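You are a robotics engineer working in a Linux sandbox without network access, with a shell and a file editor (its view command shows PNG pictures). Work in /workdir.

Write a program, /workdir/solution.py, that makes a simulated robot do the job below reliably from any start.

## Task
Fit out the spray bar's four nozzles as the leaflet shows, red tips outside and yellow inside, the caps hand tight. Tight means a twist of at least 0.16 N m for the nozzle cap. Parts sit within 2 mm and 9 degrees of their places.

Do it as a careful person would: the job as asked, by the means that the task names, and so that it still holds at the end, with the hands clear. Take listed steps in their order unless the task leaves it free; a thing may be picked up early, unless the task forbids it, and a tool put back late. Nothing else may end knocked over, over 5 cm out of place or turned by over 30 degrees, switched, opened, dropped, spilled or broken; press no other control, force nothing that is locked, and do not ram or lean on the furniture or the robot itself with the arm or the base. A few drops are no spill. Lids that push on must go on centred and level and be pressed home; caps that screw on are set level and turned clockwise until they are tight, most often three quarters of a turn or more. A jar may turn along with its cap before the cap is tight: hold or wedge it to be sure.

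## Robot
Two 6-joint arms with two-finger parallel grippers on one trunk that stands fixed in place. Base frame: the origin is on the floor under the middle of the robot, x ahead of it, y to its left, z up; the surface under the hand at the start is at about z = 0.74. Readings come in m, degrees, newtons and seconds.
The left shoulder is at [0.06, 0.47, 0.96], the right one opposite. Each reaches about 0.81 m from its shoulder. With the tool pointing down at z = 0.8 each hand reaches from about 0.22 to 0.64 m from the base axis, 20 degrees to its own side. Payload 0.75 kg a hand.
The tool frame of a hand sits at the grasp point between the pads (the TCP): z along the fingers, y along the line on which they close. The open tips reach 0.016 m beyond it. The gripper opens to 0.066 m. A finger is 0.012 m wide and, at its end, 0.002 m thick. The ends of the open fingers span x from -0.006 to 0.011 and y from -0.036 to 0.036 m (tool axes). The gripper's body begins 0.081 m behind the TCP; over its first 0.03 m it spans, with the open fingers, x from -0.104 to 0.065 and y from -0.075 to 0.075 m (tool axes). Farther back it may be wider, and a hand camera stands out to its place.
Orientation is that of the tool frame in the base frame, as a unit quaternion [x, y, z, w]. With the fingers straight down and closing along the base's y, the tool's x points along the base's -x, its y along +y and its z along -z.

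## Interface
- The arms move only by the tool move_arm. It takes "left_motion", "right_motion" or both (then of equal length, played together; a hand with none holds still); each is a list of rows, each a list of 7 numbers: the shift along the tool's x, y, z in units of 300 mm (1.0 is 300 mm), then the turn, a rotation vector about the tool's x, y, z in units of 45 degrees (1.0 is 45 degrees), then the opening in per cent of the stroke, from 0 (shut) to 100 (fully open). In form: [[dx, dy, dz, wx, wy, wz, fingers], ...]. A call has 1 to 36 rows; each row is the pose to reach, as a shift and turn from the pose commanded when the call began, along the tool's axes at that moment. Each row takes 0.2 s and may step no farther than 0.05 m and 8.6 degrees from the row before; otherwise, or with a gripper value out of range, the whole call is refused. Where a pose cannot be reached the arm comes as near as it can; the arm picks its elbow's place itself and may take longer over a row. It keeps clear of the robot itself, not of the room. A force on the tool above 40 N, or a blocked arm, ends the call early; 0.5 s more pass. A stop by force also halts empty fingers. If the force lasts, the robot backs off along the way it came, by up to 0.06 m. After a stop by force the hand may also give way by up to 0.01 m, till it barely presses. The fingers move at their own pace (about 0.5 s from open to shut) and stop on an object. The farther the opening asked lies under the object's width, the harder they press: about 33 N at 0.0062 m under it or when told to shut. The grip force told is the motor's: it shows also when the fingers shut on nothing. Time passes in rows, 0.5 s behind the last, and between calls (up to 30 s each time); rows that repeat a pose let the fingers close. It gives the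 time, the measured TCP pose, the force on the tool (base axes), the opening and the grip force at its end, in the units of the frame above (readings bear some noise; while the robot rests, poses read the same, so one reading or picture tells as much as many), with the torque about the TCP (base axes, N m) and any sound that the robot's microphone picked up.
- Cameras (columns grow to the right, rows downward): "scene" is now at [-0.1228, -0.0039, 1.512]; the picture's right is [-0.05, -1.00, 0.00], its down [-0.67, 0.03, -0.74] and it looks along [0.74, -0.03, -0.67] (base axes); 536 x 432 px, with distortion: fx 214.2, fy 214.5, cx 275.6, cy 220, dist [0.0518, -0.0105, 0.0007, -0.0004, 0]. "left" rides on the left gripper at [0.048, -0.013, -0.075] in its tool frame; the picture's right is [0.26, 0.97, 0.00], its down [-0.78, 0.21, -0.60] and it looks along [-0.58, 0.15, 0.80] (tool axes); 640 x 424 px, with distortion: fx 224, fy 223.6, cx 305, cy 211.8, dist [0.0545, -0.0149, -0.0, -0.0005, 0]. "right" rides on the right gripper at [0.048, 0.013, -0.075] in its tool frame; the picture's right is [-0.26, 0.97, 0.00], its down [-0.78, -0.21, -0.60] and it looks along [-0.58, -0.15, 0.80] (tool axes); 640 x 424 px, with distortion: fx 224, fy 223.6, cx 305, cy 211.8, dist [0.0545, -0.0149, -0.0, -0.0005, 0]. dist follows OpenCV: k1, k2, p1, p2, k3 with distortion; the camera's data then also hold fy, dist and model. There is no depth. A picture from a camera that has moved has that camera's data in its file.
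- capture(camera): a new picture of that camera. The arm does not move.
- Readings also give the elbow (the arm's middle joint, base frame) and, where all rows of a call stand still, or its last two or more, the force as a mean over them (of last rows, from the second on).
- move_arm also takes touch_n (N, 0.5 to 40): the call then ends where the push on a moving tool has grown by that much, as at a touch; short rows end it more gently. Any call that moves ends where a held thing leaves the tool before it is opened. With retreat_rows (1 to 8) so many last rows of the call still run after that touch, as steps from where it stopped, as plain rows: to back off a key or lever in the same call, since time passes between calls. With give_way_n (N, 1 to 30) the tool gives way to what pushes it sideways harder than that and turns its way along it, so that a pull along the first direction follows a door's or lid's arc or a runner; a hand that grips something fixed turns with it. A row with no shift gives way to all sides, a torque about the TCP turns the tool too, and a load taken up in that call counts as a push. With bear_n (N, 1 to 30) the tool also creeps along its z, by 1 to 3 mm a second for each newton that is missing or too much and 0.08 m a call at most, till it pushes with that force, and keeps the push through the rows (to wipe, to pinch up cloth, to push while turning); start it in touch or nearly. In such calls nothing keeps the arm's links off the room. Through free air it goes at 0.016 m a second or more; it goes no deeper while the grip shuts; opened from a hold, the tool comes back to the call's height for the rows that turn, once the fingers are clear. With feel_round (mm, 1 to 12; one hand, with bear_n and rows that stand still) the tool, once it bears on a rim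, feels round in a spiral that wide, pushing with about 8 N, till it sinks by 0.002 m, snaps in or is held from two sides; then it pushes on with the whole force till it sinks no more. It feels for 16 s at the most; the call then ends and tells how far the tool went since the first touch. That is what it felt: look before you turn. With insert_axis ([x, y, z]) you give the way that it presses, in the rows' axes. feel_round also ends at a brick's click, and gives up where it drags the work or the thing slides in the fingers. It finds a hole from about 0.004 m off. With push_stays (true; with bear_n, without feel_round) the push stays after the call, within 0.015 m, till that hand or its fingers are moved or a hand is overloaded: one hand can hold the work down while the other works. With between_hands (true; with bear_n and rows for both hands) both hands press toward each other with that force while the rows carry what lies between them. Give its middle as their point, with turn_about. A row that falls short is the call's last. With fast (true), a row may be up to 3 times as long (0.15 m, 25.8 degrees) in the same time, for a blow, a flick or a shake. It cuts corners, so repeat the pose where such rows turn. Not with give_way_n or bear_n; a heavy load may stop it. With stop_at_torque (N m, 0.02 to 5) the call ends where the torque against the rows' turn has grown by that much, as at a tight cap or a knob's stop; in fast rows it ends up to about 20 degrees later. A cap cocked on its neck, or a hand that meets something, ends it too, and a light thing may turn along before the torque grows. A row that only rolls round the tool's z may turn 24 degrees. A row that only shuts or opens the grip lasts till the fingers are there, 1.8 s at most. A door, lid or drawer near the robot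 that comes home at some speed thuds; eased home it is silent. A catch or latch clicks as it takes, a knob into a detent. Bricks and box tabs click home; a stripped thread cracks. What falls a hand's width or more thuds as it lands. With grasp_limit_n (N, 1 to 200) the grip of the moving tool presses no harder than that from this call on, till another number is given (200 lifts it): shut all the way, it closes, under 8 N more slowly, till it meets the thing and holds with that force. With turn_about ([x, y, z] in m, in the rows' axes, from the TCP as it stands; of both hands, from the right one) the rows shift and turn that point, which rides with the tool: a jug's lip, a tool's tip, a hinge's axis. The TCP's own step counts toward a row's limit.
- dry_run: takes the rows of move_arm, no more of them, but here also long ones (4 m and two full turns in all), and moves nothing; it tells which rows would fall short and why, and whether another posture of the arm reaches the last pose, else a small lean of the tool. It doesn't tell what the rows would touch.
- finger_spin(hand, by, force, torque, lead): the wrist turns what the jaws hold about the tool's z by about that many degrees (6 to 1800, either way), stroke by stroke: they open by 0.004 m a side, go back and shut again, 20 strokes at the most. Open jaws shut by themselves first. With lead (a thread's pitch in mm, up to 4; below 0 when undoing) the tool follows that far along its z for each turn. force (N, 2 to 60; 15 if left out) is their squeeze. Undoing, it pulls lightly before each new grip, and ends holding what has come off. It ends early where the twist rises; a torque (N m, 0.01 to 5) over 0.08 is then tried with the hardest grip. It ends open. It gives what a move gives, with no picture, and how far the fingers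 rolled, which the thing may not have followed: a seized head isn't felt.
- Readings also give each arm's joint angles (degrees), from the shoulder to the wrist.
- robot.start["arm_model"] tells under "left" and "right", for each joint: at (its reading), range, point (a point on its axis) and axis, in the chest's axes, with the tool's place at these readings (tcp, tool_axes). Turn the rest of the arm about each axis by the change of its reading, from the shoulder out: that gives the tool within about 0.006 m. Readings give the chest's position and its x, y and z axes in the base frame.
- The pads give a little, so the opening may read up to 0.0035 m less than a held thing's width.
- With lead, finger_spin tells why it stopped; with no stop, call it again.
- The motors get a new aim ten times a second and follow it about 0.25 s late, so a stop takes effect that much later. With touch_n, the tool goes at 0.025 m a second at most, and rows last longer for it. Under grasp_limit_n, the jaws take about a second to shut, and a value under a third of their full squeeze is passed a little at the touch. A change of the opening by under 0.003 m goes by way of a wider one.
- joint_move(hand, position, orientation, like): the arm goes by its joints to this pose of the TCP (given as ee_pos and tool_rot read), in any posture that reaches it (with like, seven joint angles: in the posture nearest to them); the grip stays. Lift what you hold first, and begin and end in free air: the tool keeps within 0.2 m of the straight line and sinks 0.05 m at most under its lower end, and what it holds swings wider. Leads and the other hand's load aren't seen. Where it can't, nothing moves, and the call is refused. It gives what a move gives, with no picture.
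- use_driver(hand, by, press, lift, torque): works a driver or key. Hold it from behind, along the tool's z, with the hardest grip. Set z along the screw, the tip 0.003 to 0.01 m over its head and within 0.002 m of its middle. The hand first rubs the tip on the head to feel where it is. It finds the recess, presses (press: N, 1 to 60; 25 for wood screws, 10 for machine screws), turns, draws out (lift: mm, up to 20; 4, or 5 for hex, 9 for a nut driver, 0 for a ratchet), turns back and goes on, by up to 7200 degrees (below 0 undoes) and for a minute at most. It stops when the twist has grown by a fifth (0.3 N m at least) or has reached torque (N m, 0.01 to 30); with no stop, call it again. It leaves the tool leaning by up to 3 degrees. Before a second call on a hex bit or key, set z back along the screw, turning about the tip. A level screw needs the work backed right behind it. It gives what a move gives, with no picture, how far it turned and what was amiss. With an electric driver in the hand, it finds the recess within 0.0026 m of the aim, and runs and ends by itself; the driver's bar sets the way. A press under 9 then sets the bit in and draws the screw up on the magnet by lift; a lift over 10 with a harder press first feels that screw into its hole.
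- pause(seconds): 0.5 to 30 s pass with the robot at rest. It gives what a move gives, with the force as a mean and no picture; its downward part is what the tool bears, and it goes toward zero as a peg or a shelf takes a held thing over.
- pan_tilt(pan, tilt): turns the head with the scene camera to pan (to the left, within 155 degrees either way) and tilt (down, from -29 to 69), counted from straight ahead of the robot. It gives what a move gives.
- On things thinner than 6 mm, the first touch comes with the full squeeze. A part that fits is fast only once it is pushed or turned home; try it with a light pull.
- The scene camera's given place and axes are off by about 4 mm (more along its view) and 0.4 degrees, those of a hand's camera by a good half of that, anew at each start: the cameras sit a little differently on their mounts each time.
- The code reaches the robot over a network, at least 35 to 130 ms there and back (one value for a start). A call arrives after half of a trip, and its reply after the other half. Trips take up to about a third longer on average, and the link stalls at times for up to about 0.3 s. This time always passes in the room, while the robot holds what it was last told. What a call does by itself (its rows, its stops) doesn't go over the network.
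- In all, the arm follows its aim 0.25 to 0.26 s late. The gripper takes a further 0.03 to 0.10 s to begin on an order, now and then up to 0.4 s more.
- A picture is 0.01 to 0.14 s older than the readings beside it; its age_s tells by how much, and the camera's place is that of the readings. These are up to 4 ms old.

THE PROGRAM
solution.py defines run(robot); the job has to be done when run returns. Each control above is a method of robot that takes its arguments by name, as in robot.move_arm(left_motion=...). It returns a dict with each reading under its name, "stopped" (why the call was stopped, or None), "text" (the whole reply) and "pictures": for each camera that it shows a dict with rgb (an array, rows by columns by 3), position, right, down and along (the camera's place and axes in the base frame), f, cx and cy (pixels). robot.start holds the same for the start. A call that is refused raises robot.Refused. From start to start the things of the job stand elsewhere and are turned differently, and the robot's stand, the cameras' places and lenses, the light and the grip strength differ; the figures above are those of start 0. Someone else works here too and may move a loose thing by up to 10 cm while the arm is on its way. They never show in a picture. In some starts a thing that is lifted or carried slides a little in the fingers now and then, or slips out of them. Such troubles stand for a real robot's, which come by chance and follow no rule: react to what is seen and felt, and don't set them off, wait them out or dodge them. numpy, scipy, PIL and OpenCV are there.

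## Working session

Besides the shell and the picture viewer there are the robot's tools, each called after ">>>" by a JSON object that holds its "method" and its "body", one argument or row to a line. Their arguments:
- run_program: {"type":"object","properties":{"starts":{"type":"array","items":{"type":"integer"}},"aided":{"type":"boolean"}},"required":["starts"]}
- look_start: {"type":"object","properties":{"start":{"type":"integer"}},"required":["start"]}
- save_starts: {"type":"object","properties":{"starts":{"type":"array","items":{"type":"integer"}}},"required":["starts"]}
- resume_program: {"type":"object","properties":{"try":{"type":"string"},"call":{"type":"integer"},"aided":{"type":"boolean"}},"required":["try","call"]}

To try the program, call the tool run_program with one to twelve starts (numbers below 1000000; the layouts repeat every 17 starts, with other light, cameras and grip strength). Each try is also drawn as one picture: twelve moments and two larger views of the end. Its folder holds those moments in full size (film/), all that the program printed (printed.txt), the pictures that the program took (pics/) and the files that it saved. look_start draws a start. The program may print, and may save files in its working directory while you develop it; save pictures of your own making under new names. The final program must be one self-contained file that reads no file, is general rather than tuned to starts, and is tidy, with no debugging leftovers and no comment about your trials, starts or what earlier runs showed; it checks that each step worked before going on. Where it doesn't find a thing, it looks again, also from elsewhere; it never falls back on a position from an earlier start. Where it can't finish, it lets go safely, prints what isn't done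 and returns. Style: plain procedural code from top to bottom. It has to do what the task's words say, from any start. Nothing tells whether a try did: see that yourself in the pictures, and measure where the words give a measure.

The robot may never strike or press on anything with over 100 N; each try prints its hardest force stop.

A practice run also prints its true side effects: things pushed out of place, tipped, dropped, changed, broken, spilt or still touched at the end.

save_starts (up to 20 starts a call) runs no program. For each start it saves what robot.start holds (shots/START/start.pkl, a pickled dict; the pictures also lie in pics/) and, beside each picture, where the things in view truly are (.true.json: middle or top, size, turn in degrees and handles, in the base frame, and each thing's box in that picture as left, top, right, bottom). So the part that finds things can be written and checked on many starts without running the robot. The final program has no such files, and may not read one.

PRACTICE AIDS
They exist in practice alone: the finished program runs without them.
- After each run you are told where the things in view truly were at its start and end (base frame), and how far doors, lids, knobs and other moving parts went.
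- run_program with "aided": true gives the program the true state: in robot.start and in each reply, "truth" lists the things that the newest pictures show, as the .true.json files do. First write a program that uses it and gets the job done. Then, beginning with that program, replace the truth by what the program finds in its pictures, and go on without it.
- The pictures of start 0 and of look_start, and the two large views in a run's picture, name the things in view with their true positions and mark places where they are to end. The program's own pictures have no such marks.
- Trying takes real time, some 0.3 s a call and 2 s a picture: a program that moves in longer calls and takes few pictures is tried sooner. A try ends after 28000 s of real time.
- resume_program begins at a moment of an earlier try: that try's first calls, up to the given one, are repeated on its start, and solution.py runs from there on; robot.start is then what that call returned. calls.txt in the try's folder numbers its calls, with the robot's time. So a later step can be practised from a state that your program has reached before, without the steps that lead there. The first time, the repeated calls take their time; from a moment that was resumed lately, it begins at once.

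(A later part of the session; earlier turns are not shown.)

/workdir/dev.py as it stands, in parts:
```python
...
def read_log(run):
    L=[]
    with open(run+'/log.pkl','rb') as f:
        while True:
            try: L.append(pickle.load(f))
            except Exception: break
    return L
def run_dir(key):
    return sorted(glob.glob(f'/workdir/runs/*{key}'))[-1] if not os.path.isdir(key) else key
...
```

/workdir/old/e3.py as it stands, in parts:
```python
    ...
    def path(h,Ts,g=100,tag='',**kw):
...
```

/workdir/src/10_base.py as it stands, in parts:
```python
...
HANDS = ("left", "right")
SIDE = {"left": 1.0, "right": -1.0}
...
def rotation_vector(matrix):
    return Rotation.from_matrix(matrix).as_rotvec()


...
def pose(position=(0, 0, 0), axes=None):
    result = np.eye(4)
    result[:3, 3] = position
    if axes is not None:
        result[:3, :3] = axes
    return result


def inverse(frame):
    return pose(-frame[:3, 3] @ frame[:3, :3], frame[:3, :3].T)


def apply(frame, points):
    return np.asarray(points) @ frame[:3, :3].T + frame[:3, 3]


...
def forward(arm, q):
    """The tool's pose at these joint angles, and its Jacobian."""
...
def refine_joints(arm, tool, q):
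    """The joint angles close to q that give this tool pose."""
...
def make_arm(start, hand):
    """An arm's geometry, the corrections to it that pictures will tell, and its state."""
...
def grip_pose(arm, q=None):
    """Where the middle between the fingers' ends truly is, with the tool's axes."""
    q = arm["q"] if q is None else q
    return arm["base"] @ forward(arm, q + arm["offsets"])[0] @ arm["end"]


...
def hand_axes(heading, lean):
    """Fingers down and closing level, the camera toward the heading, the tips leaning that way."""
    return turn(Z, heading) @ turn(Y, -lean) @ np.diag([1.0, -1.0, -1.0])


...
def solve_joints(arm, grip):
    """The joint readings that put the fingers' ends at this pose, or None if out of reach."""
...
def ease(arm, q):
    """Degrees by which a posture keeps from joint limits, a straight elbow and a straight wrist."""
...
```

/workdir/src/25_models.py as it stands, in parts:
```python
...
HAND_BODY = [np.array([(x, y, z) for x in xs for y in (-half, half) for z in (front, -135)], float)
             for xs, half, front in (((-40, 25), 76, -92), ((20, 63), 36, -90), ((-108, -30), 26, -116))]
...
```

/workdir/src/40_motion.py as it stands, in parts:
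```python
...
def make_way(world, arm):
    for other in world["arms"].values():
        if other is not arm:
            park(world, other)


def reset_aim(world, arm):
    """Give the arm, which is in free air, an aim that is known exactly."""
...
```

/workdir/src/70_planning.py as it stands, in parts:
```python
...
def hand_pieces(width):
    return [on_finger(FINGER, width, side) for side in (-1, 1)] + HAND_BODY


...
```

```bash
cd /workdir && cat src/70_planning.py src/80_handling.py src/90_job.py
```

```text
# ---------------------------------------------------------------- planning grasps

# Over a part's middle: where the fingers end if it stands, and where they pinch it if it lies.
GRIP_END = {"strainer": 8.0, "core": 1.0, "red": 0.0, "yellow": 0.0, "cap": -1.0}
PINCH = {"strainer": 10.0, "core": 1.5, "red": 1.5, "yellow": 1.5, "cap": 3.0}
SLANT = {"strainer": 0, "core": -8, "red": -8, "yellow": -8, "cap": 0}  # as it enters a neck
TOPPLE = {"strainer": 9, "core": 35, "red": 28, "yellow": 28, "cap": 35}  # it rights itself from here
LEAN_RANGE = (-45, 40)


def wrapped(degrees):
    return (degrees + 180) % 360 - 180


def hand_pieces(width):
    return [on_finger(FINGER, width, side) for side in (-1, 1)] + HAND_BODY


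def headroom(world, arm, grip, width):
    """How far the hand keeps from the ground, the things beside the board, and the robot."""
    corners = apply(grip, np.vstack(hand_pieces(width)))
    away = np.linalg.norm(corners - grip[:3, 3], axis=1)
    ahead = on_board(world, corners)[:, 0]
    floor = ground(world, corners, 1.0)
    floor[(floor == TABLE_TOP) & (away > 70) & (ahead > -BOARD_HALF[0])] += 36
    floor[corners[:, 0] < 175] = 845
    floor[ahead > BOARD_TO_LEAFLET] = 1200
    from_shoulder = np.linalg.norm((corners - arm["points"][1])[:, :2], axis=1).min()
    return min((corners[:, 2] - floor - 0.04 * np.maximum(away - 25, 0)).min(), from_shoulder - 150)


def obstacles(world, point, but=None):
    """Points on the edges of all that stands near this point."""
    things = [(BOARD, world["board"])]
    things += [(PARTS[part["kind"]], part["place"]) for part in world["parts"] if part is not but]
    points = np.vstack([apply(place, solid["rows"][:, 0])
                        for model, place in things for solid in model["solids"]])
    return points[np.linalg.norm(points - point, axis=1) < 220]


def clearance(grip, width, points):
    """How far the hand keeps from these points, less a margin that grows toward the wrist."""
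    points = apply(inverse(grip), points)
    margin = 0.04 * np.maximum(np.linalg.norm(points, axis=1) - 25, 0)
    planes = [ConvexHull(piece).equations for piece in hand_pieces(width)]
    return min(((points @ plane[:, :3].T + plane[:, 3]).max(axis=1) - margin).min(initial=50.0)
               for plane in planes)


def reach_ease(arm, grip):
    """The ease of a pose and of the way straight down to it."""
    above = shifted(grip, (CLEAR_HEIGHT - grip[2, 3]) * Z)
    return min(ease(arm, solve_joints(arm, end)) for end in (grip, above))


def merit(world, arm, grip, width, points):
    """How good a pose is to take or leave a part in; minus infinity if it can't be taken."""
    if headroom(world, arm, grip, width) < 0.5 or (easy := reach_ease(arm, grip)) < 3:
        return -np.inf
    room = clearance(grip, width, points)
    return 0.3 * min(easy, 15) + 1.5 * min(room, 5) + 6 * min(room - 1, 0)


def is_level(part):
    return not 20 < tilt_of(part["place"]) < 160


def lowest_corner(grip):
    return apply(grip, FINGER_END)[:, 2].min()


def grasp_on(part, heading, lean):
    """The pose in which the fingers' ends pinch the end of the part that is toward the hand."""
    axes, place, kind = hand_axes(heading, lean), part["place"], part["kind"]
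    if is_level(part):
        return pose(place[:3, 3] + GRIP_END[kind] * Z, axes) @ pose(np.clip(lean / 4, -5, 5) * X)
    toward_hand = -np.sign(place[:3, 2] @ axes[:, 2]) * place[:3, 2]
    grip = pose(place[:3, 3] + PINCH[kind] * toward_hand, axes) @ pose(3.5 * Z)
    floor = place[2, 3] - depth_below(kind, place[:3, :3])
    return shifted(grip, max(0.0, floor + 1.3 - lowest_corner(grip)) * Z)


def lean_to_stand(part, heading, lean):
    """The hand's lean at which the part, once taken like this, is upright."""
    axis = part["place"][:3, 2] @ turn(Z, heading)
    return wrapped(lean - np.degrees(np.arctan2(-axis[0], axis[2])))


def open_width(kind):
    return 2 * RADII[kind] + 14


def plan_grasp(world, arm, part, leans):
    """The merit, heading and lean of the best grasp with one of these leans."""
    place, choices = part["place"], [(-np.inf, 0, 0)]
    points = obstacles(world, place[:3, 3], part)
    if 20 < tilt_of(place) < 160:
        headings = np.degrees(np.arctan2(place[1, 2], place[0, 2])) + np.array([0, 180])
    else:
        headings = np.arange(0, 360, 12)
    for heading in headings:
        for lean in leans:
            upright = lean_to_stand(part, heading, lean)
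            beyond = abs(upright - np.clip(upright, *LEAN_RANGE))
            value = merit(world, arm, grasp_on(part, heading, lean), open_width(part["kind"]), points)
            choices.append((value - 0.4 * beyond - 0.06 * abs(lean - 32), heading, lean))
    return max(choices)


def neck_top(world, index):
    return (world["bar"] @ NECKS[index])[:3, 3]


def neck_heading(world, arm, index, lean):
    """The ease and heading of the best posture over a neck, with the camera on top."""
    top = neck_top(world, index)
    headings = bearing(arm, top) + np.array([-35, -25, -15, 15, 25, 35])
    return max((reach_ease(arm, pose(top + 3 * Z, hand_axes(heading, lean)) @ pose(2 * X)), heading)
               for heading in headings)


def fitting_leans(world, arm, kind, index):
    """The leans with which this arm may take an upright part so as to fit it on this neck."""
    return [lean for lean in (24, 32, 37, 41)
            if neck_heading(world, arm, index, lean + SLANT[kind])[0] > 3]


def free_spots(world, wanted):
    """Points on the front of the board, those with most room and near the wanted one first."""
    cells = np.mgrid[-120:11:13, -285:286:15, 0:1].reshape(3, -1).T
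    points = apply(world["board"], cells)
    points = points[np.argsort(np.linalg.norm(points - wanted, axis=1))[:150]]
    others = obstacles(world, points[0])[:, :2]
    value = [min(np.linalg.norm(others - point[:2], axis=1).min(), 45) - 0.08 * length(point - wanted)
             for point in points]
    return points[np.argsort(value)[::-1]]


def plan_release(world, arm, kind, held, wanted, taker=None, leans=()):
    """Where to set a held part down: upright if the hand can lean so far, else on its side.

    A part that ends upright is put where the taker, if there is one, can take it with these leans.
    """
    upright = np.degrees(np.arctan2(held[0, 2], -held[2, 2]))
    lean = np.clip(upright, *LEAN_RANGE)
    stands = abs(upright - lean) < TOPPLE[kind]
    if not stands:
        lean = np.clip(upright - 90 * np.sign(upright), *LEAN_RANGE)
    for spot in free_spots(world, wanted)[:40]:
        points, choices = obstacles(world, spot), []
        for swing in range(0, 360, 20) if stands else (-100, -80, 80, 100):
            axes = hand_axes(bearing(arm, spot) + swing, lean)
            place = pose(spot + depth_below(kind, axes @ held[:3, :3]) * Z, axes @ held[:3, :3])
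            grip = place @ inverse(held)
            grip = shifted(grip, max(0.0, spot[2] + 1 - lowest_corner(grip)) * Z)
            choices.append((merit(world, arm, grip, open_width(kind), points), grip, place))
        value, grip, place = max(choices, key=lambda choice: choice[0])
        part = make_part(kind, pose(spot + half_height(kind) * Z) if stands else place, 1.0)
        if value > 6 and not (stands and taker and plan_grasp(world, taker, part, leans)[0] < 6):
            return grip, part
    raise RuntimeError(f"there is no room to set a {kind} down")


# ---------------------------------------------------------------- handling

SEATS = {"strainer": -25.0, "core": -9.0, "red": 2.5, "yellow": 2.5, "cap": -1.0}  # over the neck's top
CARRY_FORCE = 10


def refit_part(world, view, part):
    """Bring a loose part's pose up to date from a close picture."""
    kind, place = part["kind"], part["place"]
    if is_level(part):
        axes = turn(X, 180 * (tilt_of(place) > 90))
        centre = np.r_[place[:2, 3], ground(world, place[:3, 3], 20 * (place[2, 3] > 755) - 10)]
        guesses = [pose(centre + depth_below(kind, axes) * Z, turn(Z, yaw) @ axes) for yaw in (0, 20, 40)]
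        spread = [3, 3, 0, 0, 0, 0.2]
    else:
        guesses, spread = [place], [2, 2, 0.3, 0.02, 0.02, 0.05]
    part["place"], score = best_fit([view], PARTS[kind], guesses, spread, (9, 5, 3, 2), board_screen(world))
    note("  refit", view["n"], score, part["place"][:3, 3] - place[:3, 3])  #dev
    if score < 0.35:
        raise RuntimeError(f"a {kind} is not where it was")


def in_hand(arm, view):
    """The pose of the held part in the fingers, from a picture and its last known pose there."""
    kind, held = arm["load"]
    views = [{**view, "camera": arm["camera"]}]
    spread, reaches = [1.5, 0.3, 1.5, 0.03, 0.1, 0.1], (7, 4, 3, 2)
    guesses = [held @ pose(axes=turn(Z, yaw)) for yaw in (0, 20, 40)]
    found, score = best_fit(views, PARTS[kind], guesses, spread, reaches)
    if score < 0.6:
        guesses = [pose(held[:3, 3] + (x, 0, z), turn(Y, tilt) @ held[:3, :3])
                   for x in (-5, 0, 5) for z in (-4, 4) for tilt in (-50, -25, 0, 25, 50)]
        other = best_fit(views, PARTS[kind], guesses, spread, reaches)
        found, score = other if other[1] > score + 0.12 else (found, score)
    note("  in hand", view["n"], score, (found - held)[:3, 3], "turn", np.degrees(np.cross(held[:3, 2], found[:3, 2]))[1], true((grip_pose(arm) @ held)[:3, 3]))  #dev
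    line_of_sight = unit(found[:3, 3] - arm["camera"][:3, 3])
    doubtful = np.clip((found - held)[:3, 3] @ line_of_sight, -1.5, 1.5)
    return shifted(found, -doubtful * line_of_sight)


def feel_ground(world, arm, grip, height):
    """Touch the ground, thought to be this far under the fingers at this pose, and rise again.

    Gives how much higher it is than was thought.
    """
    glide(world, arm, shifted(grip, -(height + 8) * Z), pace=4)
    higher = lowest_corner(grip_pose(arm)) - lowest_corner(grip) + height
    note("  touch", higher)  #dev
    return higher if abs(higher) < 4 else 0.0


def come_again(world, arm, grip, opening=None):
    """Rise, and come down to just over this pose."""
    drive(world, arm, [solve_joints(arm, shifted(grip, height * Z))
                       for height in (3, 9, 15, 18, 18.5, 15, 11, 8, 6)], opening)


def pick(world, arm, part, heading, lean):
    """Take a part and lift it. A core is so low that the height of the grasp has to be felt."""
    kind, exact = part["kind"], part["kind"] == "core" and is_level(part)
    make_way(world, arm)
    travel(world, arm, shifted(grasp_on(part, heading, lean), 26 * Z), open_width(kind) + 6)
    view = sight(world, arm)
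    refit_part(world, view, part)
    grip = view["to_arm"] @ grasp_on(part, heading, lean)
    arm["opening"] = open_width(kind)
    if exact:
        level = grip[2, 3] + feel_ground(world, arm, grip, GRIP_END[kind] + half_height(kind))
        come_again(world, arm, grip)
    else:
        glide(world, arm, shifted(grip, 8 * Z), pace=4)
    for tries_left in (3, 2, 1, 0):
        view = sight(world, arm)
        refit_part(world, view, part)
        grip = view["to_arm"] @ grasp_on(part, heading, lean)
        felt = (level - grip[2, 3] if exact else 0.0) * Z
        was = true(part["place"][:3, 3])  #dev
        error = settle(world, arm, grip[:3, 3] + felt, tolerance=1.3)
        if length(error[:2]) > 3 or error[2] < -2.5:
            raise RuntimeError(f"the fingers did not get down to a {kind}")
        note("  pick", arm["hand"], kind, round(heading), lean, "err", error, world["settles"], was)  #dev
        if not tries_left or error[2] < (1.0 if exact else 2.2):
            break
        come_again(world, arm, shifted(grip, felt))
    before = grip_pose(arm)  #dev
    set_fingers(world, arm, 0, grasp_limit_n=CARRY_FORCE)
    note("  closed", arm["width"], (grip_pose(arm) - before)[:3, 3])  #dev
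    if arm["width"] < 6:
        raise RuntimeError(f"the fingers missed a {kind}")
    held = inverse(grip_pose(arm)) @ shifted(view["to_arm"], felt) @ part["place"]
    world["parts"] = [other for other in world["parts"] if other is not part]
    arm["load"] = kind, shifted(held, -held[1, 3] * Y)
    glide(world, arm, shifted(grip, 26 * Z), pace=7)


def set_down(world, arm, wanted, taker=None, leans=()):
    """Put the held part on a free spot of the board."""
    kind, held = arm["load"]
    grip, part = plan_release(world, arm, kind, held, wanted, taker, leans)
    travel(world, arm, shifted(grip, 12 * Z))
    view = sight(world, arm)
    place = grip @ in_hand(arm, view)
    gap = place[2, 3] - depth_below(kind, place[:3, :3]) - ground(world, place[:3, 3])
    grip = view["to_arm"] @ shifted(grip, np.clip(-gap, 0, 4) * Z)
    error = settle(world, arm, grip[:3, 3], tolerance=3)
    part["place"][:2, 3] = place[:2, 3] - error[:2]
    set_fingers(world, arm, open_width(kind))
    arm["load"] = None
    world["parts"].append(part)
    note("  set down", part["place"][:3, 3], "tilt", tilt_of(place), "gap", gap, error)  #dev
    glide(world, arm, shifted(grip, 26 * Z), pace=5)


def neck_in(world, view, index):
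    """The middle of a neck's top, as this picture shows it."""
    world["bar"] = fit_pose([view], BAR, world["bar"], [0.3, 0.3, 0, 0, 0, 0.001], (3, 2))[0]
    place, match = fit_pose([view], NECK, world["bar"] @ NECKS[index], [0.3, 0.3, 0, 0, 0, 0], (3, 2))
    note("  neck", view["n"], view["fit"][0], "bar", on_board(world, world["bar"][:3, 3])[:2], "local", place[:2, 3] - neck_top(world, index)[:2], share_seen(match))  #dev
    return place[:3, 3]


def hide_load(arm, view, held):
    kind = arm["load"][0]
    pixels = project(view["lens"], apply(inverse(arm["camera"]) @ held, PARTS[kind]["rows"][:, 0]))
    hull = cv2.convexHull(np.rint(pixels).astype(np.int32))
    cv2.fillConvexPoly(view["free"], hull, 0)
    cv2.polylines(view["free"], [hull], True, 0, 7)


def hover(world, arm, index):
    """Hold the part just over a neck; gives the neck's top and the part's foot in the fingers."""
    kind, held = arm["load"]
    lean = np.degrees(np.arctan2(held[0, 2], -held[2, 2])) + SLANT[kind]
    axes = hand_axes(neck_heading(world, arm, index, lean)[1], lean)
    foot = apply(held, -half_height(kind) * Z)
    travel(world, arm, pose(neck_top(world, index) + 20 * Z - axes @ foot, axes))
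    for height in (9, 3.5):
        view = sight(world, arm)
        held = in_hand(arm, view)
        hide_load(arm, view, held)
        top = apply(view["to_arm"], neck_in(world, view, index))
        foot = apply(held, -half_height(kind) * Z)
        error = settle(world, arm, top + height * Z, foot, height / 3.5)
        note("   top", top, "foot", foot, "err", error, world["settles"])  #dev
    arm["load"] = kind, held
    return top, foot


def lower_in(world, arm, kind, top, foot):
    """Lower the held part, circling lightly if it meets the rim; tells whether it went in.

    A slanted part dips its front edge into the bore first, and then slides ahead till it drops.
    """
    ahead = unit(grip_pose(arm)[:3, 2] * (1, 1, 0))
    axes = np.array([ahead, np.cross(Z, ahead), Z])
    depth = half_height(kind) - SEATS[kind]
    if kind in ("strainer", "core"):
        depth = lowest_corner(grip_pose(arm)) - apply(grip_pose(arm), foot)[2]
    slide = 0.8 * bool(SLANT[kind])
    for radius, slack in ((0, 1.3), (1.0, 2.0), (1.8, 2.8)):
        if radius:
            way = [(*offset, -depth - 2) for offset in [*circle(radius, 8)] * 2 + [(0, 0)] * 2]
        else:
            way = np.linspace((-slide, 0, 1.5), (slide, 0, -depth - 1), 7 + int(depth / 2))
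        nudge(world, arm, foot, top - apply(grip_pose(arm), foot) + way @ axes)
        left = apply(grip_pose(arm), foot)[2] - top[2] + depth
        note("  down", kind, radius, axes @ (apply(grip_pose(arm), foot) - top), "left", left, look(world, arm)["n"], true(top))  #dev
        if left < slack + (kind == "strainer"):
            return True
    return False


def insert(world, arm, index):
    """Bring the held part into or onto a neck, and let go of it once it has gone in."""
    kind = arm["load"][0]
    for _ in range(3):
        top, foot = hover(world, arm, index)
        above = shifted(grip_pose(arm), 8 * Z)
        if lower_in(world, arm, kind, top, foot):
            set_fingers(world, arm, arm["width"] + 5)
            arm["load"] = None
            note("  open", look(world, arm)["n"], true(top))  #dev
            glide(world, arm, above, 45, pace=5)
            note("  after", sight(world, arm)["n"], true(top))  #dev
            return True
        glide(world, arm, above, pace=4)
    return False


# ---------------------------------------------------------------- screwing a cap on

def screw_pose(centre, heading, lean):
    return pose(centre + 2.5 * Z, hand_axes(heading, lean)) @ pose(3.5 * Z)


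def plan_strokes(arm, centre):
    """The swing and the lean of the longest stroke that the arm can make around a cap."""
    choices = [(0, 0)]
    for lean in (-25, -32, -38):
        for swing in range(10, 61, 5):
            ends = [screw_pose(centre, bearing(arm, centre) + 180 + side, lean) for side in (-swing, 0, swing + 6)]
            if min(reach_ease(arm, end) for end in ends) > 3:
                choices.append((swing, lean))
    return max(choices)


def tighten(world, arm, index):
    """Turn a cap clockwise, stroke by stroke, till it is tight."""
    centre = neck_top(world, index) + SEATS["cap"] * Z
    swing, lean = plan_strokes(arm, centre)
    middle, turned = bearing(arm, centre) + 180, 0.0
    travel(world, arm, shifted(screw_pose(centre, middle + swing + 6, lean), 22 * Z), 50)
    view = sight(world, arm)
    centre = apply(view["to_arm"], neck_in(world, view, index)) + SEATS["cap"] * Z
    stops = 0
    while turned < 1500:
        here = centre - 5 * min(turned / 1080, 1) * Z
        back = np.arange(wrapped(heading_of(arm) - middle), swing + 6, 5)
        path = [solve_joints(arm, screw_pose(here + 3 * Z, middle + side, lean)) for side in back]
        if not turned:
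            path = straight_path(arm, grip_pose(arm), screw_pose(here + 3 * Z, middle + swing + 6, lean), 5)
        path += [solve_joints(arm, screw_pose(here + 0.5 * side * Z, middle + swing + side, lean)) for side in (6, 4, 2, 0)]
        drive(world, arm, path, 46)
        set_fingers(world, arm, 0, grasp_limit_n=25)
        first = heading_of(arm)
        e0 = (grip_pose(arm) - screw_pose(here, first, lean))[:3, 3]  #dev
        path = [solve_joints(arm, screw_pose(here, middle + side, lean)) for side in np.arange(swing - 5, -swing - 1, -5)]
        reply = drive(world, arm, path, learn=0, stop_at_torque=0.25)
        step = wrapped(first - heading_of(arm))
        turned += step
        e1 = (grip_pose(arm) - screw_pose(here, heading_of(arm), lean))[:3, 3]; width = arm["width"]  #dev
        set_fingers(world, arm, 46)
        note("   stroke", lean, round(step), round(turned), e0, e1, width, reply[arm["hand"] + "_ft_torque"], reply[arm["hand"] + "_wrist_force"], reply[arm["hand"] + "_grasp_force"])  #dev
        stops = stops + 1 if reply["stopped"] else 0
        if stops > 1:
            break
    glide(world, arm, shifted(grip_pose(arm), 22 * Z), pace=5)
    note("  tight", sight(world, arm)["n"], true(centre))  #dev
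    return True


def heading_of(arm):
    across = grip_pose(arm)[:3, 1]
    return np.degrees(np.arctan2(across[0], -across[1]))


# ---------------------------------------------------------------- the job

STEPS = ([("strainer", index) for index in range(4)] + [("core", index) for index in range(4)]
         + [("red", 0), ("yellow", 1), ("yellow", 2), ("red", 3)] + [("cap", index) for index in range(4)])


def choose_part(world, kind, count):
    """The leftmost of the likeliest loose parts of a kind, as the necks are served from the left."""
    parts = sorted((part for part in world["parts"] if part["kind"] == kind), key=lambda part: -part["score"])
    if not parts:
        raise RuntimeError(f"no loose {kind} was found")
    return max(parts[:count], key=lambda part: part["place"][1, 3])


def advance(world, kind, index, count):
    """Fit a part, or else bring it a step nearer to that; tells whether it is fitted."""
    part, arms = choose_part(world, kind, count), list(world["arms"].values())
    centre = part["place"][:3, 3]
    near = min(arms, key=lambda arm: length(centre - arm["points"][1]))
    if tilt_of(part["place"]) > 20 and not part["inspected"]:
        make_way(world, near)
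        inspect(world, near, part)
    if tilt_of(part["place"]) <= 20:
        plans = [(plan_grasp(world, arm, part, fitting_leans(world, arm, kind, index)), arm) for arm in arms]
        (value, heading, lean), arm = max(plans, key=lambda plan: plan[0])
        note("  direct", value)  #dev
        if value > 2:
            pick(world, arm, part, heading, lean)
            if insert(world, arm, index):
                return kind != "cap" or tighten(world, arm, index)
            set_down(world, arm, centre)
            return False
    leans = (0, 15, 30) if tilt_of(part["place"]) <= 20 else (-45, -38, -28, -15, 0, 15, 25, 33, 40)
    plans = [(plan_grasp(world, arm, part, leans), arm) for arm in arms]
    (value, heading, lean), arm = max(plans, key=lambda plan: plan[0])
    note("  indirect", value)  #dev
    if value == -np.inf:
        raise RuntimeError(f"a {kind} is out of reach")
    pick(world, arm, part, heading, lean)
    taker = min(arms, key=lambda arm: length(neck_top(world, index) - arm["points"][1]))
    wanted = np.array([world["board"][0, 3] - 90, 110 * SIDE[arm["hand"]] * (taker is arm), centre[2]])
    set_down(world, arm, wanted, taker, fitting_leans(world, taker, kind, index))
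    return False


def recover(world):
    """After a mishap: put down what is still held, and clear the hands."""
    for arm in world["arms"].values():
        if arm["load"] and arm["width"] > 6:
            set_down(world, arm, grip_pose(arm)[:3, 3])
        arm["load"] = None


def work(world):
    for number, (kind, index) in enumerate(STEPS):
        if number < world["done"] or number >= world.get("until", 99): continue  #dev
        count = sum(other == kind for other, _ in STEPS[number:])
        note("STEP", number, kind, index, "call", world["calls"], "time", world.get("time")); keep(world, "s%d" % number)  #dev
        for attempt in range(8):
            try:
                if world["stale"]:
                    recover(world)
                    take_stock(world)
                    world["stale"] = False
                    keep(world, "t%d" % number); note("call", world["calls"])  #dev
                if advance(world, kind, index, count):
                    break
            except RuntimeError as trouble:
                print(f"Looking again, as {trouble}.")
                world["stale"] = True
        else:
            return
        world["done"] += 1


def run(robot):
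    world = {"robot": robot, "arms": {hand: make_arm(robot.start, hand) for hand in HANDS},
             "board": None, "parts": [], "stale": True, "done": 0}
    world["calls"] = 0  #dev
    world.update(globals().get("EXTRA", {}))  #dev
    for arm in world["arms"].values():
        reset_aim(world, arm)
    work(world)
    make_way(world, None)
```

```bash
cd /workdir && cat build.sh nt.sh dev.py ed.py t7.py x/common.py x/until.py; ls x runs | head -80
```

```text
#!/bin/bash
# build.sh [experiment.py | final]
cd /workdir
if [ "$1" = final ]; then cat src/*.py | grep -v '#dev$' > solution.py; else cat src/*.py $1 > solution.py; fi
python3 -m py_compile solution.py && rm -rf __pycache__
#!/bin/bash
# nt.sh run fromstep tostep [grep -v pattern]
awk -v a=$2 -v b=$3 '/^STEP/{s=$2} s>=a&&s<=b' /workdir/runs/*$1/notes.txt | grep -v "^ [ -][-0-9]\|^board\|^fingers\|^calib${4:+\\|$4}" | sed 's/  */ /g; s/\[ /[/g; s/ \]/]/g; s/str [0-9,-]*,78[45] t[0-9] y[-0-9]*;//; s/\(\.[0-9]\)[0-9]\([] ]\)/\1\2/g' | cut -c1-170
import os
os.environ['OMP_NUM_THREADS']='1'; os.environ['OPENBLAS_NUM_THREADS']='1'
import glob,pickle,sys,time,json
for _f in sorted(glob.glob('/workdir/src/*.py')): exec(compile(open(_f).read(),_f,'exec'))
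np.set_printoptions(precision=2,suppress=True,linewidth=170)
def draw(view,matches,scale=2,crop=None,gain=1.3):
    im=np.clip(view['rgb'][:,:,::-1]*gain,0,255).astype(np.uint8); x0=y0=0
    if crop is not None:
        x0,y0,w,h=[int(v) for v in crop]; im=cv2.getRectSubPix(im,(w,h),(x0+(w-1)/2,y0+(h-1)/2))
    im=cv2.resize(im,None,fx=scale,fy=scale,interpolation=cv2.INTER_CUBIC)
    for m in matches:
        if not len(m['points']): continue
        for p,a in zip(pixels_of(view,m['points']),agreement(m)):
            cv2.circle(im,(int((p[0]-x0+.5)*scale),int((p[1]-y0+.5)*scale)),1,(0,255,0) if a>0.4 else (255,0,255),-1)
    return im
def tile(ims,cols,out='v/a.png'):
    h=max(i.shape[0] for i in ims); w=max(i.shape[1] for i in ims); M=np.zeros(((len(ims)+cols-1)//cols*h,cols*w,3),np.uint8)
    for k,i in enumerate(ims): M[k//cols*h:k//cols*h+i.shape[0],k%cols*w:k%cols*w+i.shape[1]]=i
    cv2.imwrite('/workdir/'+out,M)
def lens_of(p): return np.r_[p['f'],p['fy'],p['cx'],p['cy'],p['dist']]
def read_log(run):
    L=[]
    with open(run+'/log.pkl','rb') as f:
        while True:
            try: L.append(pickle.load(f))
            except Exception: break
    return L
def run_dir(key):
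    return sorted(glob.glob(f'/workdir/runs/*{key}'))[-1] if not os.path.isdir(key) else key
def load_views(run,world=None,only=None):
    L=[e for e in read_log(run) if e['kind']=='look']
    files=sorted([f for f in glob.glob(run+'/pics/*.png') if not f.endswith('scene.png') and not os.path.basename(f).startswith('000_')],key=lambda f:int(os.path.basename(f).split('_')[0]))[-len(L):]
    V=[]
    for e,f in zip(L,files):
        if only is not None and e['n'] not in only: continue
        v=dict(e['view']); v['file']=f; v['rgb']=cv2.imread(f)[:,:,::-1].copy(); v['smooth']=cv2.GaussianBlur(v['rgb'],(0,0),.7); v['free']=np.zeros((424,640),np.uint8)
        if world is not None:
            a=world['arms'][v['hand']]; v['camera']=true_camera(a,v['q']); mask_fingers(a,v); place_camera(world,v)
        V.append(v)
    return V
def truths(s):
    th={}
    for d in glob.glob('/workdir/shots/*'):
        if int(d.split('/')[-1])%17!=s%17: continue
        for c in ['scene','left','right']:
            for t in json.load(open(f'{d}/pics/000_{c}.true.json'))['things']: th[(t['name'],tuple(np.round(t['centre'],2)))]=t
    return list(th.values())
def closeup(v,c,half=25,step=.3,matches=()):
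    e=v['camera'][:3,3]; d=unit(c-e); a=unit(np.cross(d,Z+.01*X)); b=np.cross(d,a)
    g=np.mgrid[-half:half:step,-half:half:step]; G=c+g[0][...,None]*b+g[1][...,None]*a
    im=cv2.remap(cv2.imread(v['file']),pixels_of(v,G).astype(np.float32),None,cv2.INTER_CUBIC)
    for m in matches:
        for p,ok in zip(m['points'],agreement(m)):
            p=e+(p-e)*((c-e)@d)/((p-e)@d)-c
            cv2.circle(im,(int((p@a+half)/step),int((p@b+half)/step)),1,(0,255,0) if ok>.4 else (255,0,255),-1)
    return im

def sub(f,*pairs):
    s=open(f).read()
    for a,b in pairs:
        assert s.count(a)==1,(f,a,s.count(a)); s=s.replace(a,b)
    open(f,'w').write(s)

def sub(f,*pairs):
    s=open(f).read()
    for a,b in pairs:
        assert s.count(a)==1,(f,a,s.count(a)); s=s.replace(a,b)
    open(f,'w').write(s)
def redef(f,name,new):
    import re
    s=open(f).read(); a=s.index('def '+name+'('); m=re.search(r'\n\n\n(?=\S|$)',s[a:]); b=a+m.end() if m else len(s)
    open(f,'w').write(s[:a]+(new.strip('\n')+'\n\n\n' if new.strip() else '')+s[b:])
from dev import *
def moves(r):
    run=run_dir(r); L=read_log(run); w=pickle.load(open(sorted(glob.glob(run+'/[st]*.pkl'))[-1],'rb')); last={}; out=[]
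    for e in L:
        a=w['arms'][e['hand']]
        if e['kind']=='move':
            qa=refine_joints(a,e['aim'],e['q'])
            if e['hand'] in last:
                q0,qa0=last[e['hand']]
                out.append(dict(call=e['call'],hand=e['hand'],q=e['q'],dq=np.degrees(e['q']-q0),da=np.degrees(qa-qa0),lag=np.degrees(qa-e['q']),way=e['way'],lags=np.degrees(e['lags']),F=np.array(e['reply'][e['hand']+'_wrist_force']),T=np.array(e['reply'][e['hand']+'_ft_torque']),arm=a,opt=e['options'],reply=e['reply']))
            last[e['hand']]=(e['q'],qa)
    return out
if __name__=='__main__':
  for m in moves(sys.argv[1]):
    if int(sys.argv[2])<=m['call']<=int(sys.argv[3]):
        J=forward(m['arm'],m['q'])[1]; tau=J.T@np.r_[m['F']/1000,m['T']]
        f=lambda v:' '.join('%6.2f'%x for x in np.clip(v,-9,9))
        print(m['call'],m['hand'][0],'dq',f(m['dq']),'| lag',f(m['lag']),'| tau',f(tau))
def resume(robot,f):
    world=pickle.load(open('/workdir/runs/'+f+'.pkl','rb')); world['robot']=robot; world.pop('until',None)
    return world
EXTRA={"until":6}
runs:
002_start1
003_start0
005_start0
005_start3
005_start4
006_start0
007_start0
008_start0
009_start0
010_start0
011_start0
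012_start0
013_start0
014_start0
015_start0
016_start0
017_start0
018_start0
019_start0
020_start0
021_start18
021_start19
021_start20
021_start21
021_start22
021_start23
021_start27
021_start32
022_start7
022_start9
023_start7
024_start0
024_start1
024_start3
025_start11
025_start12
025_start7
025_start9

x:
common.py
e10.py
e11.py
e12.py
e13.py
e14.py
e5.py
e6.py
e7.py
e8.py
e9.py
survey.py
until.py
```

```bash
cd /workdir && ./nt.sh 025_start7 4 5 | head -50; cat runs/025_start7/printed.txt | cut -c1-300 | head; python3 - <<'E'
from dev import *
run=run_dir('025_start7'); L=read_log(run); w=pickle.load(open(run+'/s5.pkl','rb'))
for e in L:
    if 194<=e['call']<=206:
        a=w['arms'][e['hand']]
        qa=refine_joints(a,e['aim'],e['q'])
        print(e['call'],e['kind'],e['hand'],np.degrees(e['q']).round(1),np.degrees(qa-e['q']).round(1),grip_pose(a,e['q'])[:3,3].round(0),e['reply'].get('stopped'),e['reply'].get(e['hand']+'_wrist_force'))
print(np.degrees(w['arms']['left']['limits']))
E
```

```text
STEP 4 core 0 call 170 time 329.8
 direct 12.0
 refit 58 0.8 [0.2 0.3 0.6]
 touch 1.37
 refit 59 0.8 [-0.3 0.1 0.]
 pick left core 300 32 err [-0.8 0.0 -0.7] 2 T:cor 544,326,758 t0 y-88
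 closed 14.0 [-0.5 0.6 -1.7]
 in hand 60 0.7 [0.0 -0.0 0.1] turn -1.5 T:cor 580,146,831 t8 y-35
 neck 60 [0.2 -0.1 0.1 0.1 0.0 -0.0] bar [74.5 0.2] local [0.1 0.0] 0.26
 top [570.4 148.2 808.8] foot [-6.6 0.3 3.6] err [0.1 0.0 -0.2] 3
 in hand 61 0.7 [-0.0 0.1 -0.5] turn 2.4 T:cor 580,145,821 t8 y-35
 neck 61 [0.0 -0.5 0.2 0. 0.0 -0.1] bar [74.5 0.2] local [0.1 0.0] 0.28
 top [570.5 149. 808.7] foot [-6.8 0.2 3.5] err [-0.3 0.6 1.8] 3
 down core 0 [1.5 -0.7 -2.7] left 1.0 62 T:cor 581,145,809 t10 y-35
 open 63 T:cor 581,145,800 t0 y-27
 after 64 T:cor 581,145,800 t0 y-27
STEP 5 core 1 call 196 time 378.1
 direct 9.23
 refit 65 0.7 [0.6 -0.1 0.7]
 touch 55.85
 refit 66 0.8 [0.0 -0.1 -0.]
STOPPED 455.0 stopped in row 3 (left hand): the arm was blocked; the commanded pose is now the measured one
parts red 0.9 t0 red 0.8 t1 blu 0.9 t2 blu 0.9 t1 yel 0.8 t1 yel 0.9 t0 cor 0.7 t19 cor 0.7 t4 cor 0.7 t4 cap 0.7 t0 cap 0.6 t1 cap 0.6 t0 cap 0.7 t0
call 289
 direct 9.94
 refit 103 0.7 [1.1 -1.4 1.0]
 touch 48.26
 refit 104 0.0 [0. 0. 0.]
parts red 0.9 t0 red 0.8 t0 blu 0.9 t1 blu 0.9 t1 yel 0.9 t0 yel 0.9 t1 cor 0.8 t6 cor 0.8 t3 cor 0.6 t23 cap 0.7 t1 cap 0.7 t0 cap 0.6 t0 cap 0.7 t1
call 357
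 inspect core [133, 134, 135, 136] 0.8 [327.5 233.5 743.7] tilt 25.6 [-0.2 -0.3 0.9] T:cor 338,232,744 t0 y26
 indirect -6.06
 refit 137 0.5 [-0.8 -1.0 -0.0]
 refit 138 0.5 [0.0 0.7 -0.1]
parts red 0.9 t0 red 0.9 t1 blu 0.9 t1 blu 0.9 t2 yel 0.9 t0 yel 0.9 t0 cor 0.7 t3 cor 0.8 t2 cor 0.7 t24 cap 0.7 t0 cap 0.6 t0 cap 0.7 t0 cap 0.6 t0 cap 0.4 t79
call 439
 inspect core [167, 168, 169, 170] 0.7 [327.3 234.0 743.8] tilt 6.9 [0.0 -0.1 0.9] T:cor 338,232,744 t0 y26
 direct 8.33
 refit 171 0.3 [-0.2 0.0 0.1]
 touch 48.82
 refit 172 0.0 [0. 0. 0.]
parts red 0.9 t0 red 0.9 t1 blu 0.9 t1 blu 0.9 t1 yel 0.9 t1 yel 0.9 t0 cor 0.7 t5 cor 0.8 t1 cor 0.6 t51 cap 0.7 t0 cap 0.6 t0 cap 0.7 t0 cap 0.7 t0
call 516
 inspect core [201, 202, 203, 204] 0.8 [327.6 233.4 743.9] tilt 2.4 [0.0 -0.0 1.] T:cor 338,232,744 t0 y26
 direct 8.38
 refit 205 0.6 [0.5 0.3 0.0]
 touch 49.43
 refit 206 0.0 [0. 0. 0.]
parts red 0.9 t1 red 0.9 t1 blu 0.9 t1 blu 0.9 t1 yel 0.9 t1 yel 0.9 t0 cor 0.8 t8 cor 0.8 t3 cor 0.7 t12 cap 0.7 t0 cap 0.6 t0 cap 0.7 t0 cap 0.7 t1
call 593
Looking again, as the fingers did not get down to a core.
Looking again, as the left arm was stopped: stopped in row 3 (left hand): the arm was blocked; the commanded pose is now the measured one.
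Looking again, as a core is not where it was.
Looking again, as the fingers did not get down to a core.
Looking again, as a core is not where it was.
Looking again, as a core is not where it was.
Looking again, as a core is not where it was.
Looking again, as a core is not where it was.
194 look left [  36.2   45.1   68.9  -15.2   42.6 -143.9] [-0.1 -0.4 -0.1 -0.1 -0.4  0. ] [577. 148. 812.] None None
195 move left [  36.2   43.8   68.6  -14.1   44.4 -145. ] [-0.1 -2.4 -0.3 -0.2 -0.5  0.2] [575. 148. 824.] None [1.7, -1.9, -1.9]
196 look left [  36.2   43.8   68.6  -14.1   44.4 -145. ] [-0.1 -2.4 -0.3 -0.2 -0.5  0.2] [575. 148. 824.] None None
197 move left [ 62.4  23.4 120.7 -47.6  49.7 -48. ] [ 0.   4.  -1.  -2.4 -2.7  4.1] [332. 236. 799.] None [-0.2, -0.2, 2.8]
198 look left [ 62.4  23.4 120.7 -47.6  49.7 -48. ] [ 0.   4.  -1.  -2.4 -2.7  4.1] [332. 236. 799.] None None
199 move left [ 62.5  23.5 120.6 -47.5  49.6 -47.5] [ 0.  10.6 -2.  -6.5 -6.2  9.7] [331. 236. 798.] None [0.0, -0.3, 0.9]
200 move left [ 62.7  20.2 120.7 -45.5  52.1 -51.3] [-0.2 10.6 -1.4 -6.5 -7.  10.6] [329. 237. 818.] None [-1.5, 2.3, 1.7]
201 look left [ 62.7  20.2 120.7 -45.5  52.1 -51.3] [-0.2 10.6 -1.4 -6.5 -7.  10.6] [329. 237. 818.] None None
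202 move left [ 62.8  20.6 122.  -44.5  52.  -52.1] [-0.1 11.1 -1.8 -6.2 -6.9  9.7] [321. 246. 811.] None [-0.9, -0.3, 0.8]
203 move left [ 62.9  20.3 122.7 -45.3  50.2 -50.4] [-0.1 10.8 -1.2 -7.  -7.2 10.7] [321. 243. 809.] None [-0.2, -1.1, 2.1]
204 move left [ 63.   19.8 123.5 -46.2  49.3 -49.3] [-0.1 11.  -1.2 -7.6 -7.  11.3] [321. 243. 809.] None [-0.2, -0.5, 1.5]
205 move left [ 63.   19.5 124.5 -47.5  48.4 -47.6] [-0.  11.1 -1.4 -7.6 -6.8 11.2] [321. 244. 809.] None [0.2, -1.6, 2.2]
206 move left [ 63.2  18.9 125.3 -48.   47.6 -46.5] [-0.2 11.3 -1.3 -8.7 -7.2 12.3] [320. 244. 809.] None [-0.9, -0.2, 1.6]
[[-175.  175.]
 [-104.   70.]
 [   2.  178.]
 [-175.  175.]
 [-105.  126.]
 [-175.  175.]]
```

```bash
cd /workdir && python3 - <<'E'
from dev import *
run=run_dir('025_start7'); L=read_log(run); w=pickle.load(open(run+'/s5.pkl','rb'))
for e in L:
    if e['call'] in (197,199):
        print(e['reply']['text'][:900]); print(e['reply'].keys())
        a=w['arms'][e['hand']]
        g=grip_pose(a,e['q']); print(g.round(2))
        print('wrist',apply(forward(a,e['q'])[0],-200*Z))
        for p in HAND_BODY: print(apply(g,p).round(0).tolist())
E
grep -c "" runs/025_start7/calls.txt; sed -n 195,200p runs/025_start7/calls.txt | cut -c1-300
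```

```text
time: 382.1
left_ee_pos: [0.3183, 0.2187, 0.804]
left_tool_rot: [0.915, 0.276, 0.286, -0.074]
left_wrist_force: [-0.2, -0.2, 2.8]
left_ft_torque: [0.08, 0.01, 0.11]
left_grip_width: 0.0358
left_grasp_force: 0.0
left_joint angles: [62.4, 23.4, 0.0, 120.7, -47.6, 49.8, -47.9]
left_elbow: [0.14, 0.316, 1.212]
left hand out of reach, approached as far as the arm can: row 15 (row 15: the arm would meet the robot's body; short by 0.006 m and 0.0 degrees)
right_ee_pos: [0.34, -0.484, 0.9777]
right_tool_rot: [-0.011, 1.0, -0.008, 0.018]
right_wrist_force: [2.1, 0.2, 0.1]
right_ft_torque: [-0.02, 0.0, -0.01]
right_grip_width: 0.0449
right_grasp_force: 0.1
right_joint angles: [-2.3, -13.8, 0.0, 120.9, -0.8, 70.8, -3.4]
right_elbow: [0.046, -0.469, 1.266]
left joints allow a turn about the tool's z of: [0.0, -220.0]
chest position: [0.0, 0.0002, 0.96]
chest axes: [[1.0, 0.0, 0.0], [0.0, 1.0, 0.0], 
dict_keys(['stopped', 'text', 'time', 'left_ee_pos', 'left_tool_rot', 'left_wrist_force', 'left_ft_torque', 'left_grip_width', 'left_grasp_force', 'left_joint angles', 'left_elbow', 'left hand out of reach, approached as far as the arm can', 'right_ee_pos', 'right_tool_rot', 'right_wrist_force', 'right_ft_torque', 'right_grip_width', 'right_grasp_force', 'right_joint angles', 'right_elbow', "left joints allow a turn about the tool's z of", 'chest position', 'chest axes', 'head pan, tilt', 'truth'])
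[[  0.65   0.59   0.49 331.75]
 [  0.47  -0.81   0.35 236.31]
 [  0.6    0.    -0.8  799.34]
 [  0.     0.     0.     1.  ]]
wrist [221.86 160.08 969.12]
[[216.0, 247.0, 849.0], [195.0, 232.0, 883.0], [306.0, 124.0, 849.0], [285.0, 109.0, 883.0], [258.0, 277.0, 888.0], [237.0, 262.0, 922.0], [348.0, 154.0, 888.0], [327.0, 139.0, 922.0]]
[[280.0, 243.0, 883.0], [258.0, 228.0, 919.0], [322.0, 185.0, 883.0], [300.0, 169.0, 919.0], [307.0, 264.0, 909.0], [285.0, 248.0, 945.0], [350.0, 205.0, 909.0], [328.0, 189.0, 945.0]]
[[190.0, 166.0, 827.0], [181.0, 159.0, 842.0], [221.0, 124.0, 827.0], [211.0, 117.0, 842.0], [240.0, 203.0, 874.0], [231.0, 196.0, 889.0], [271.0, 160.0, 874.0], [262.0, 154.0, 889.0]]
time: 384.9
left_ee_pos: [0.3173, 0.2182, 0.803]
left_tool_rot: [0.914, 0.279, 0.285, -0.073]
left_wrist_force: [0.0, -0.3, 0.9]
left_ft_torque: [0.04, 0.0, 0.05]
left_grip_width: 0.0328
left_grasp_force: 2.5
left_joint angles: [62.5, 23.5, 0.0, 120.7, -47.5, 49.6, -47.6]
left_elbow: [0.1399, 0.3161, 1.2111]
left hand out of reach, approached as far as the arm can: row 8 (row 8: the arm would meet the robot's body; short by 0.004 m and 0.0 degrees)
right_ee_pos: [0.34, -0.484, 0.9777]
right_tool_rot: [-0.011, 1.0, -0.008, 0.018]
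right_wrist_force: [0.2, -0.6, 0.9]
right_ft_torque: [0.0, 0.0, -0.02]
right_grip_width: 0.0449
right_grasp_force: 0.0
right_joint angles: [-2.3, -13.8, 0.0, 120.9, -0.8, 70.8, -3.4]
right_elbow: [0.046, -0.469, 1.266]
left joints allow a turn about the tool's z of: [0.0, -220.0]
chest position: [0.0, 0.0002, 0.96]
chest axes: [[1.0, 0.0, 0.0], [0.0, 1.0, 0.0], [
dict_keys(['stopped', 'text', 'time', 'left_ee_pos', 'left_tool_rot', 'left_wrist_force', 'left_ft_torque', 'left_grip_width', 'left_grasp_force', 'left_joint angles', 'left_elbow', 'left hand out of reach, approached as far as the arm can', 'right_ee_pos', 'right_tool_rot', 'right_wrist_force', 'right_ft_torque', 'right_grip_width', 'right_grasp_force', 'right_joint angles', 'right_elbow', "left joints allow a turn about the tool's z of", 'chest position', 'chest axes', 'head pan, tilt', 'truth'])
[[  0.64   0.59   0.49 330.73]
 [  0.48  -0.81   0.35 235.81]
 [  0.6    0.01  -0.8  798.31]
 [  0.     0.     0.     1.  ]]
wrist [221.23 159.69 968.37]
[[215.0, 246.0, 847.0], [194.0, 231.0, 882.0], [305.0, 123.0, 848.0], [284.0, 108.0, 883.0], [257.0, 277.0, 886.0], [236.0, 262.0, 921.0], [347.0, 154.0, 887.0], [326.0, 139.0, 922.0]]
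[[279.0, 243.0, 882.0], [257.0, 227.0, 918.0], [321.0, 185.0, 883.0], [299.0, 169.0, 919.0], [306.0, 263.0, 908.0], [284.0, 248.0, 944.0], [349.0, 205.0, 908.0], [327.0, 190.0, 944.0]]
[[189.0, 165.0, 826.0], [180.0, 158.0, 841.0], [220.0, 123.0, 827.0], [211.0, 116.0, 842.0], [240.0, 202.0, 873.0], [230.0, 195.0, 888.0], [270.0, 160.0, 873.0], [261.0, 153.0, 889.0]]
667
195 378.1 s move_arm
196 378.2 s capture
197 382.1 s move_arm
198 382.1 s capture
199 384.9 s move_arm
200 387.3 s move_arm
```

```bash
cd /workdir && ls runs/025_start7 runs/025_start7/film | head -50
```

```text
runs/025_start7:
calls.txt
film
film.png
log.pkl
notes.txt
pics
printed.txt
s0.pkl
s1.pkl
s2.pkl
s3.pkl
s4.pkl
s5.pkl
solution.py
t0.pkl
t5.pkl

runs/025_start7/film:
00_0s.png
01_52s.png
02_94s.png
03_194s.png
04_280s.png
05_448s.png
06_608s.png
07_836s.png
08_984s.png
09_1194s.png
10_1354s.png
11_1539s.png
```

View /workdir/runs/025_start7/film/06_608s.png

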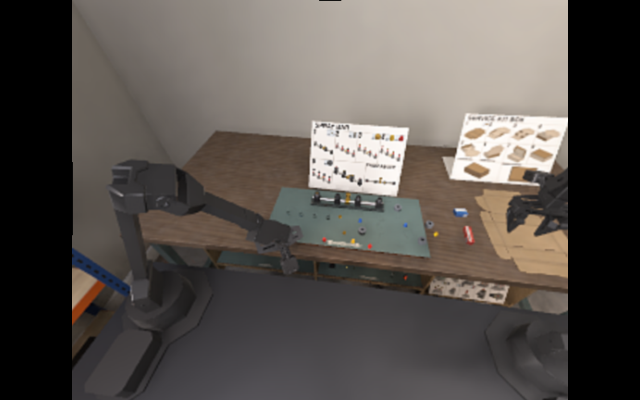

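```bash
cd /workdir && python3 - <<'E'
from dev import *
import collections
for run in sorted(glob.glob('runs/02[1-5]*')):
    if not os.path.exists(run+'/log.pkl'): continue
    L=read_log(run); C=collections.Counter()
    ex=[]
    for e in L:
        for k,v in e['reply'].items():
            if 'out of reach' in k:
                import re
                why=re.findall(r': ([^;]*);',v)
                C[(k[:5],why[0] if why else v[:60])]+=1
                ex.append((e['call'],np.degrees(e['q']).round(0).tolist()))
    print(run,dict(C),ex[:2])
    keys=set(k for e in L for k in e['reply'])
print(keys)
E
```

```text
runs/021_start18 {} []
runs/021_start19 {} []
runs/021_start20 {} []
runs/021_start21 {} []
runs/021_start22 {} []
runs/021_start23 {} []
runs/021_start27 {} []
runs/021_start32 {} []
runs/022_start7 {} []
runs/022_start9 {} []
runs/023_start7 {} []
runs/024_start0 {} []
runs/024_start1 {} []
runs/024_start3 {} []
runs/025_start11 {('left ', "the arm would meet the robot's body"): 15, ('left ', 'joint 5 at its end (1 is at the shoulder)'): 34, ('left ', 'joint 6 at its end (1 is at the shoulder)'): 11, ('left ', 'joint 4 at its end (1 is at the shoulder)'): 3, ('left ', 'joint 3, 4 at its end (1 is at the shoulder)'): 2, ('left ', 'the arm is stretched'): 19, ('left ', 'joint 1 at its end (1 is at the shoulder)'): 1, ('left ', 'joint 3 at its end (1 is at the shoulder)'): 12, ('left ', 'joint 3, 4, 5 at its end (1 is at the shoulder)'): 1, ('left ', 'joint 3, 5 at its end (1 is at the shoulder)'): 4, ('left ', "the arm can't take that pose from this posture"): 1, ('left ', 'joint 5, 6 at its end (1 is at the shoulder)'): 8} [(297, [59.0, 18.0, 130.0, -70.0, 32.0, -58.0]), (299, [59.0, 18.0, 131.0, -71.0, 32.0, -57.0])]
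runs/025_start12 {} []
runs/025_start7 {('left ', "the arm would meet the robot's body"): 4, ('left ', 'joint 5 at its end (1 is at the shoulder)'): 1} [(197, [62.0, 23.0, 121.0, -48.0, 50.0, -48.0]), (199, [63.0, 24.0, 121.0, -48.0, 50.0, -48.0])]
runs/025_start9 {} []
{'chest position', 'right_mean force', 'truth', 'stopped in row 20 (left hand)', 'left_tool_rot', "left joints allow a turn about the tool's z of", 'stopped in row 9 (left hand)', 'time', 'head pan, tilt', 'left_grip_width', 'right_grasp_force', 'left_mean force', 'right_ee_pos', 'right_grip_width', 'right_elbow', 'left_wrist_force', 'left_ft_torque', 'left_ee_pos', 'right_wrist_force', 'right_tool_rot', 'text', 'left_grasp_force', 'right_joint angles', 'left_joint angles', 'chest axes', 'taken', 'stopped', 'right_ft_torque', "right joints allow a turn about the tool's z of", 'left_elbow'}
```

```bash
cd /workdir && cat > x/e15.py <<'E'
def run(robot):
    world = {"robot": robot, "arms": {hand: make_arm(robot.start, hand) for hand in HANDS}, "board": None, "parts": [], "calls": 0}
    rng=np.random.default_rng(int(1e4*robot.start["left_ee_pos"][0])); out=[]
    for arm in world["arms"].values(): reset_aim(world, arm)
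    make_way(world,None)
    while len(out)<260:
        arm=world["arms"][HANDS[rng.integers(2)]]
        p=np.array([rng.uniform(215,380),rng.uniform(-100,480)*SIDE[arm["hand"]],740]); h=rng.uniform(0,360); lean=rng.uniform(-45,42)
        grips=[pose(p+z*Z,hand_axes(h,lean)) for z in np.linspace(156,0,27)]
        qs=[solve_joints(arm,g) for g in grips]
        if min(ease(arm,q) for q in qs)<2: continue
        corners=apply(grips[-1],np.vstack(hand_pieces(30)))
        if corners[:,0].min()>230 and rng.random()<.85: continue
        path=list(np.linspace(arm["q"],qs[0],10)[1:-1])+qs
        rows=[[*(s[:3,3]/300).round(8).tolist(),*(np.degrees(rotation_vector(s[:3,:3]))/45).round(8).tolist(),45.0] for s in inverse(arm["aim"])@np.array([forward(arm,q)[0] for q in path])]
        try: r=robot.dry_run(**{arm["hand"]+"_motion":rows})
        except robot.Refused as e: r={"text":"REFUSED "+str(e)}
        out.append((arm["hand"],p,h,lean,path,{k:v for k,v in r.items() if k not in("pictures","truth")}))
    pickle.dump((world["arms"],out),open("dry.pkl","wb"))
E
./build.sh x/e15.py
```

```text
(no output)
```

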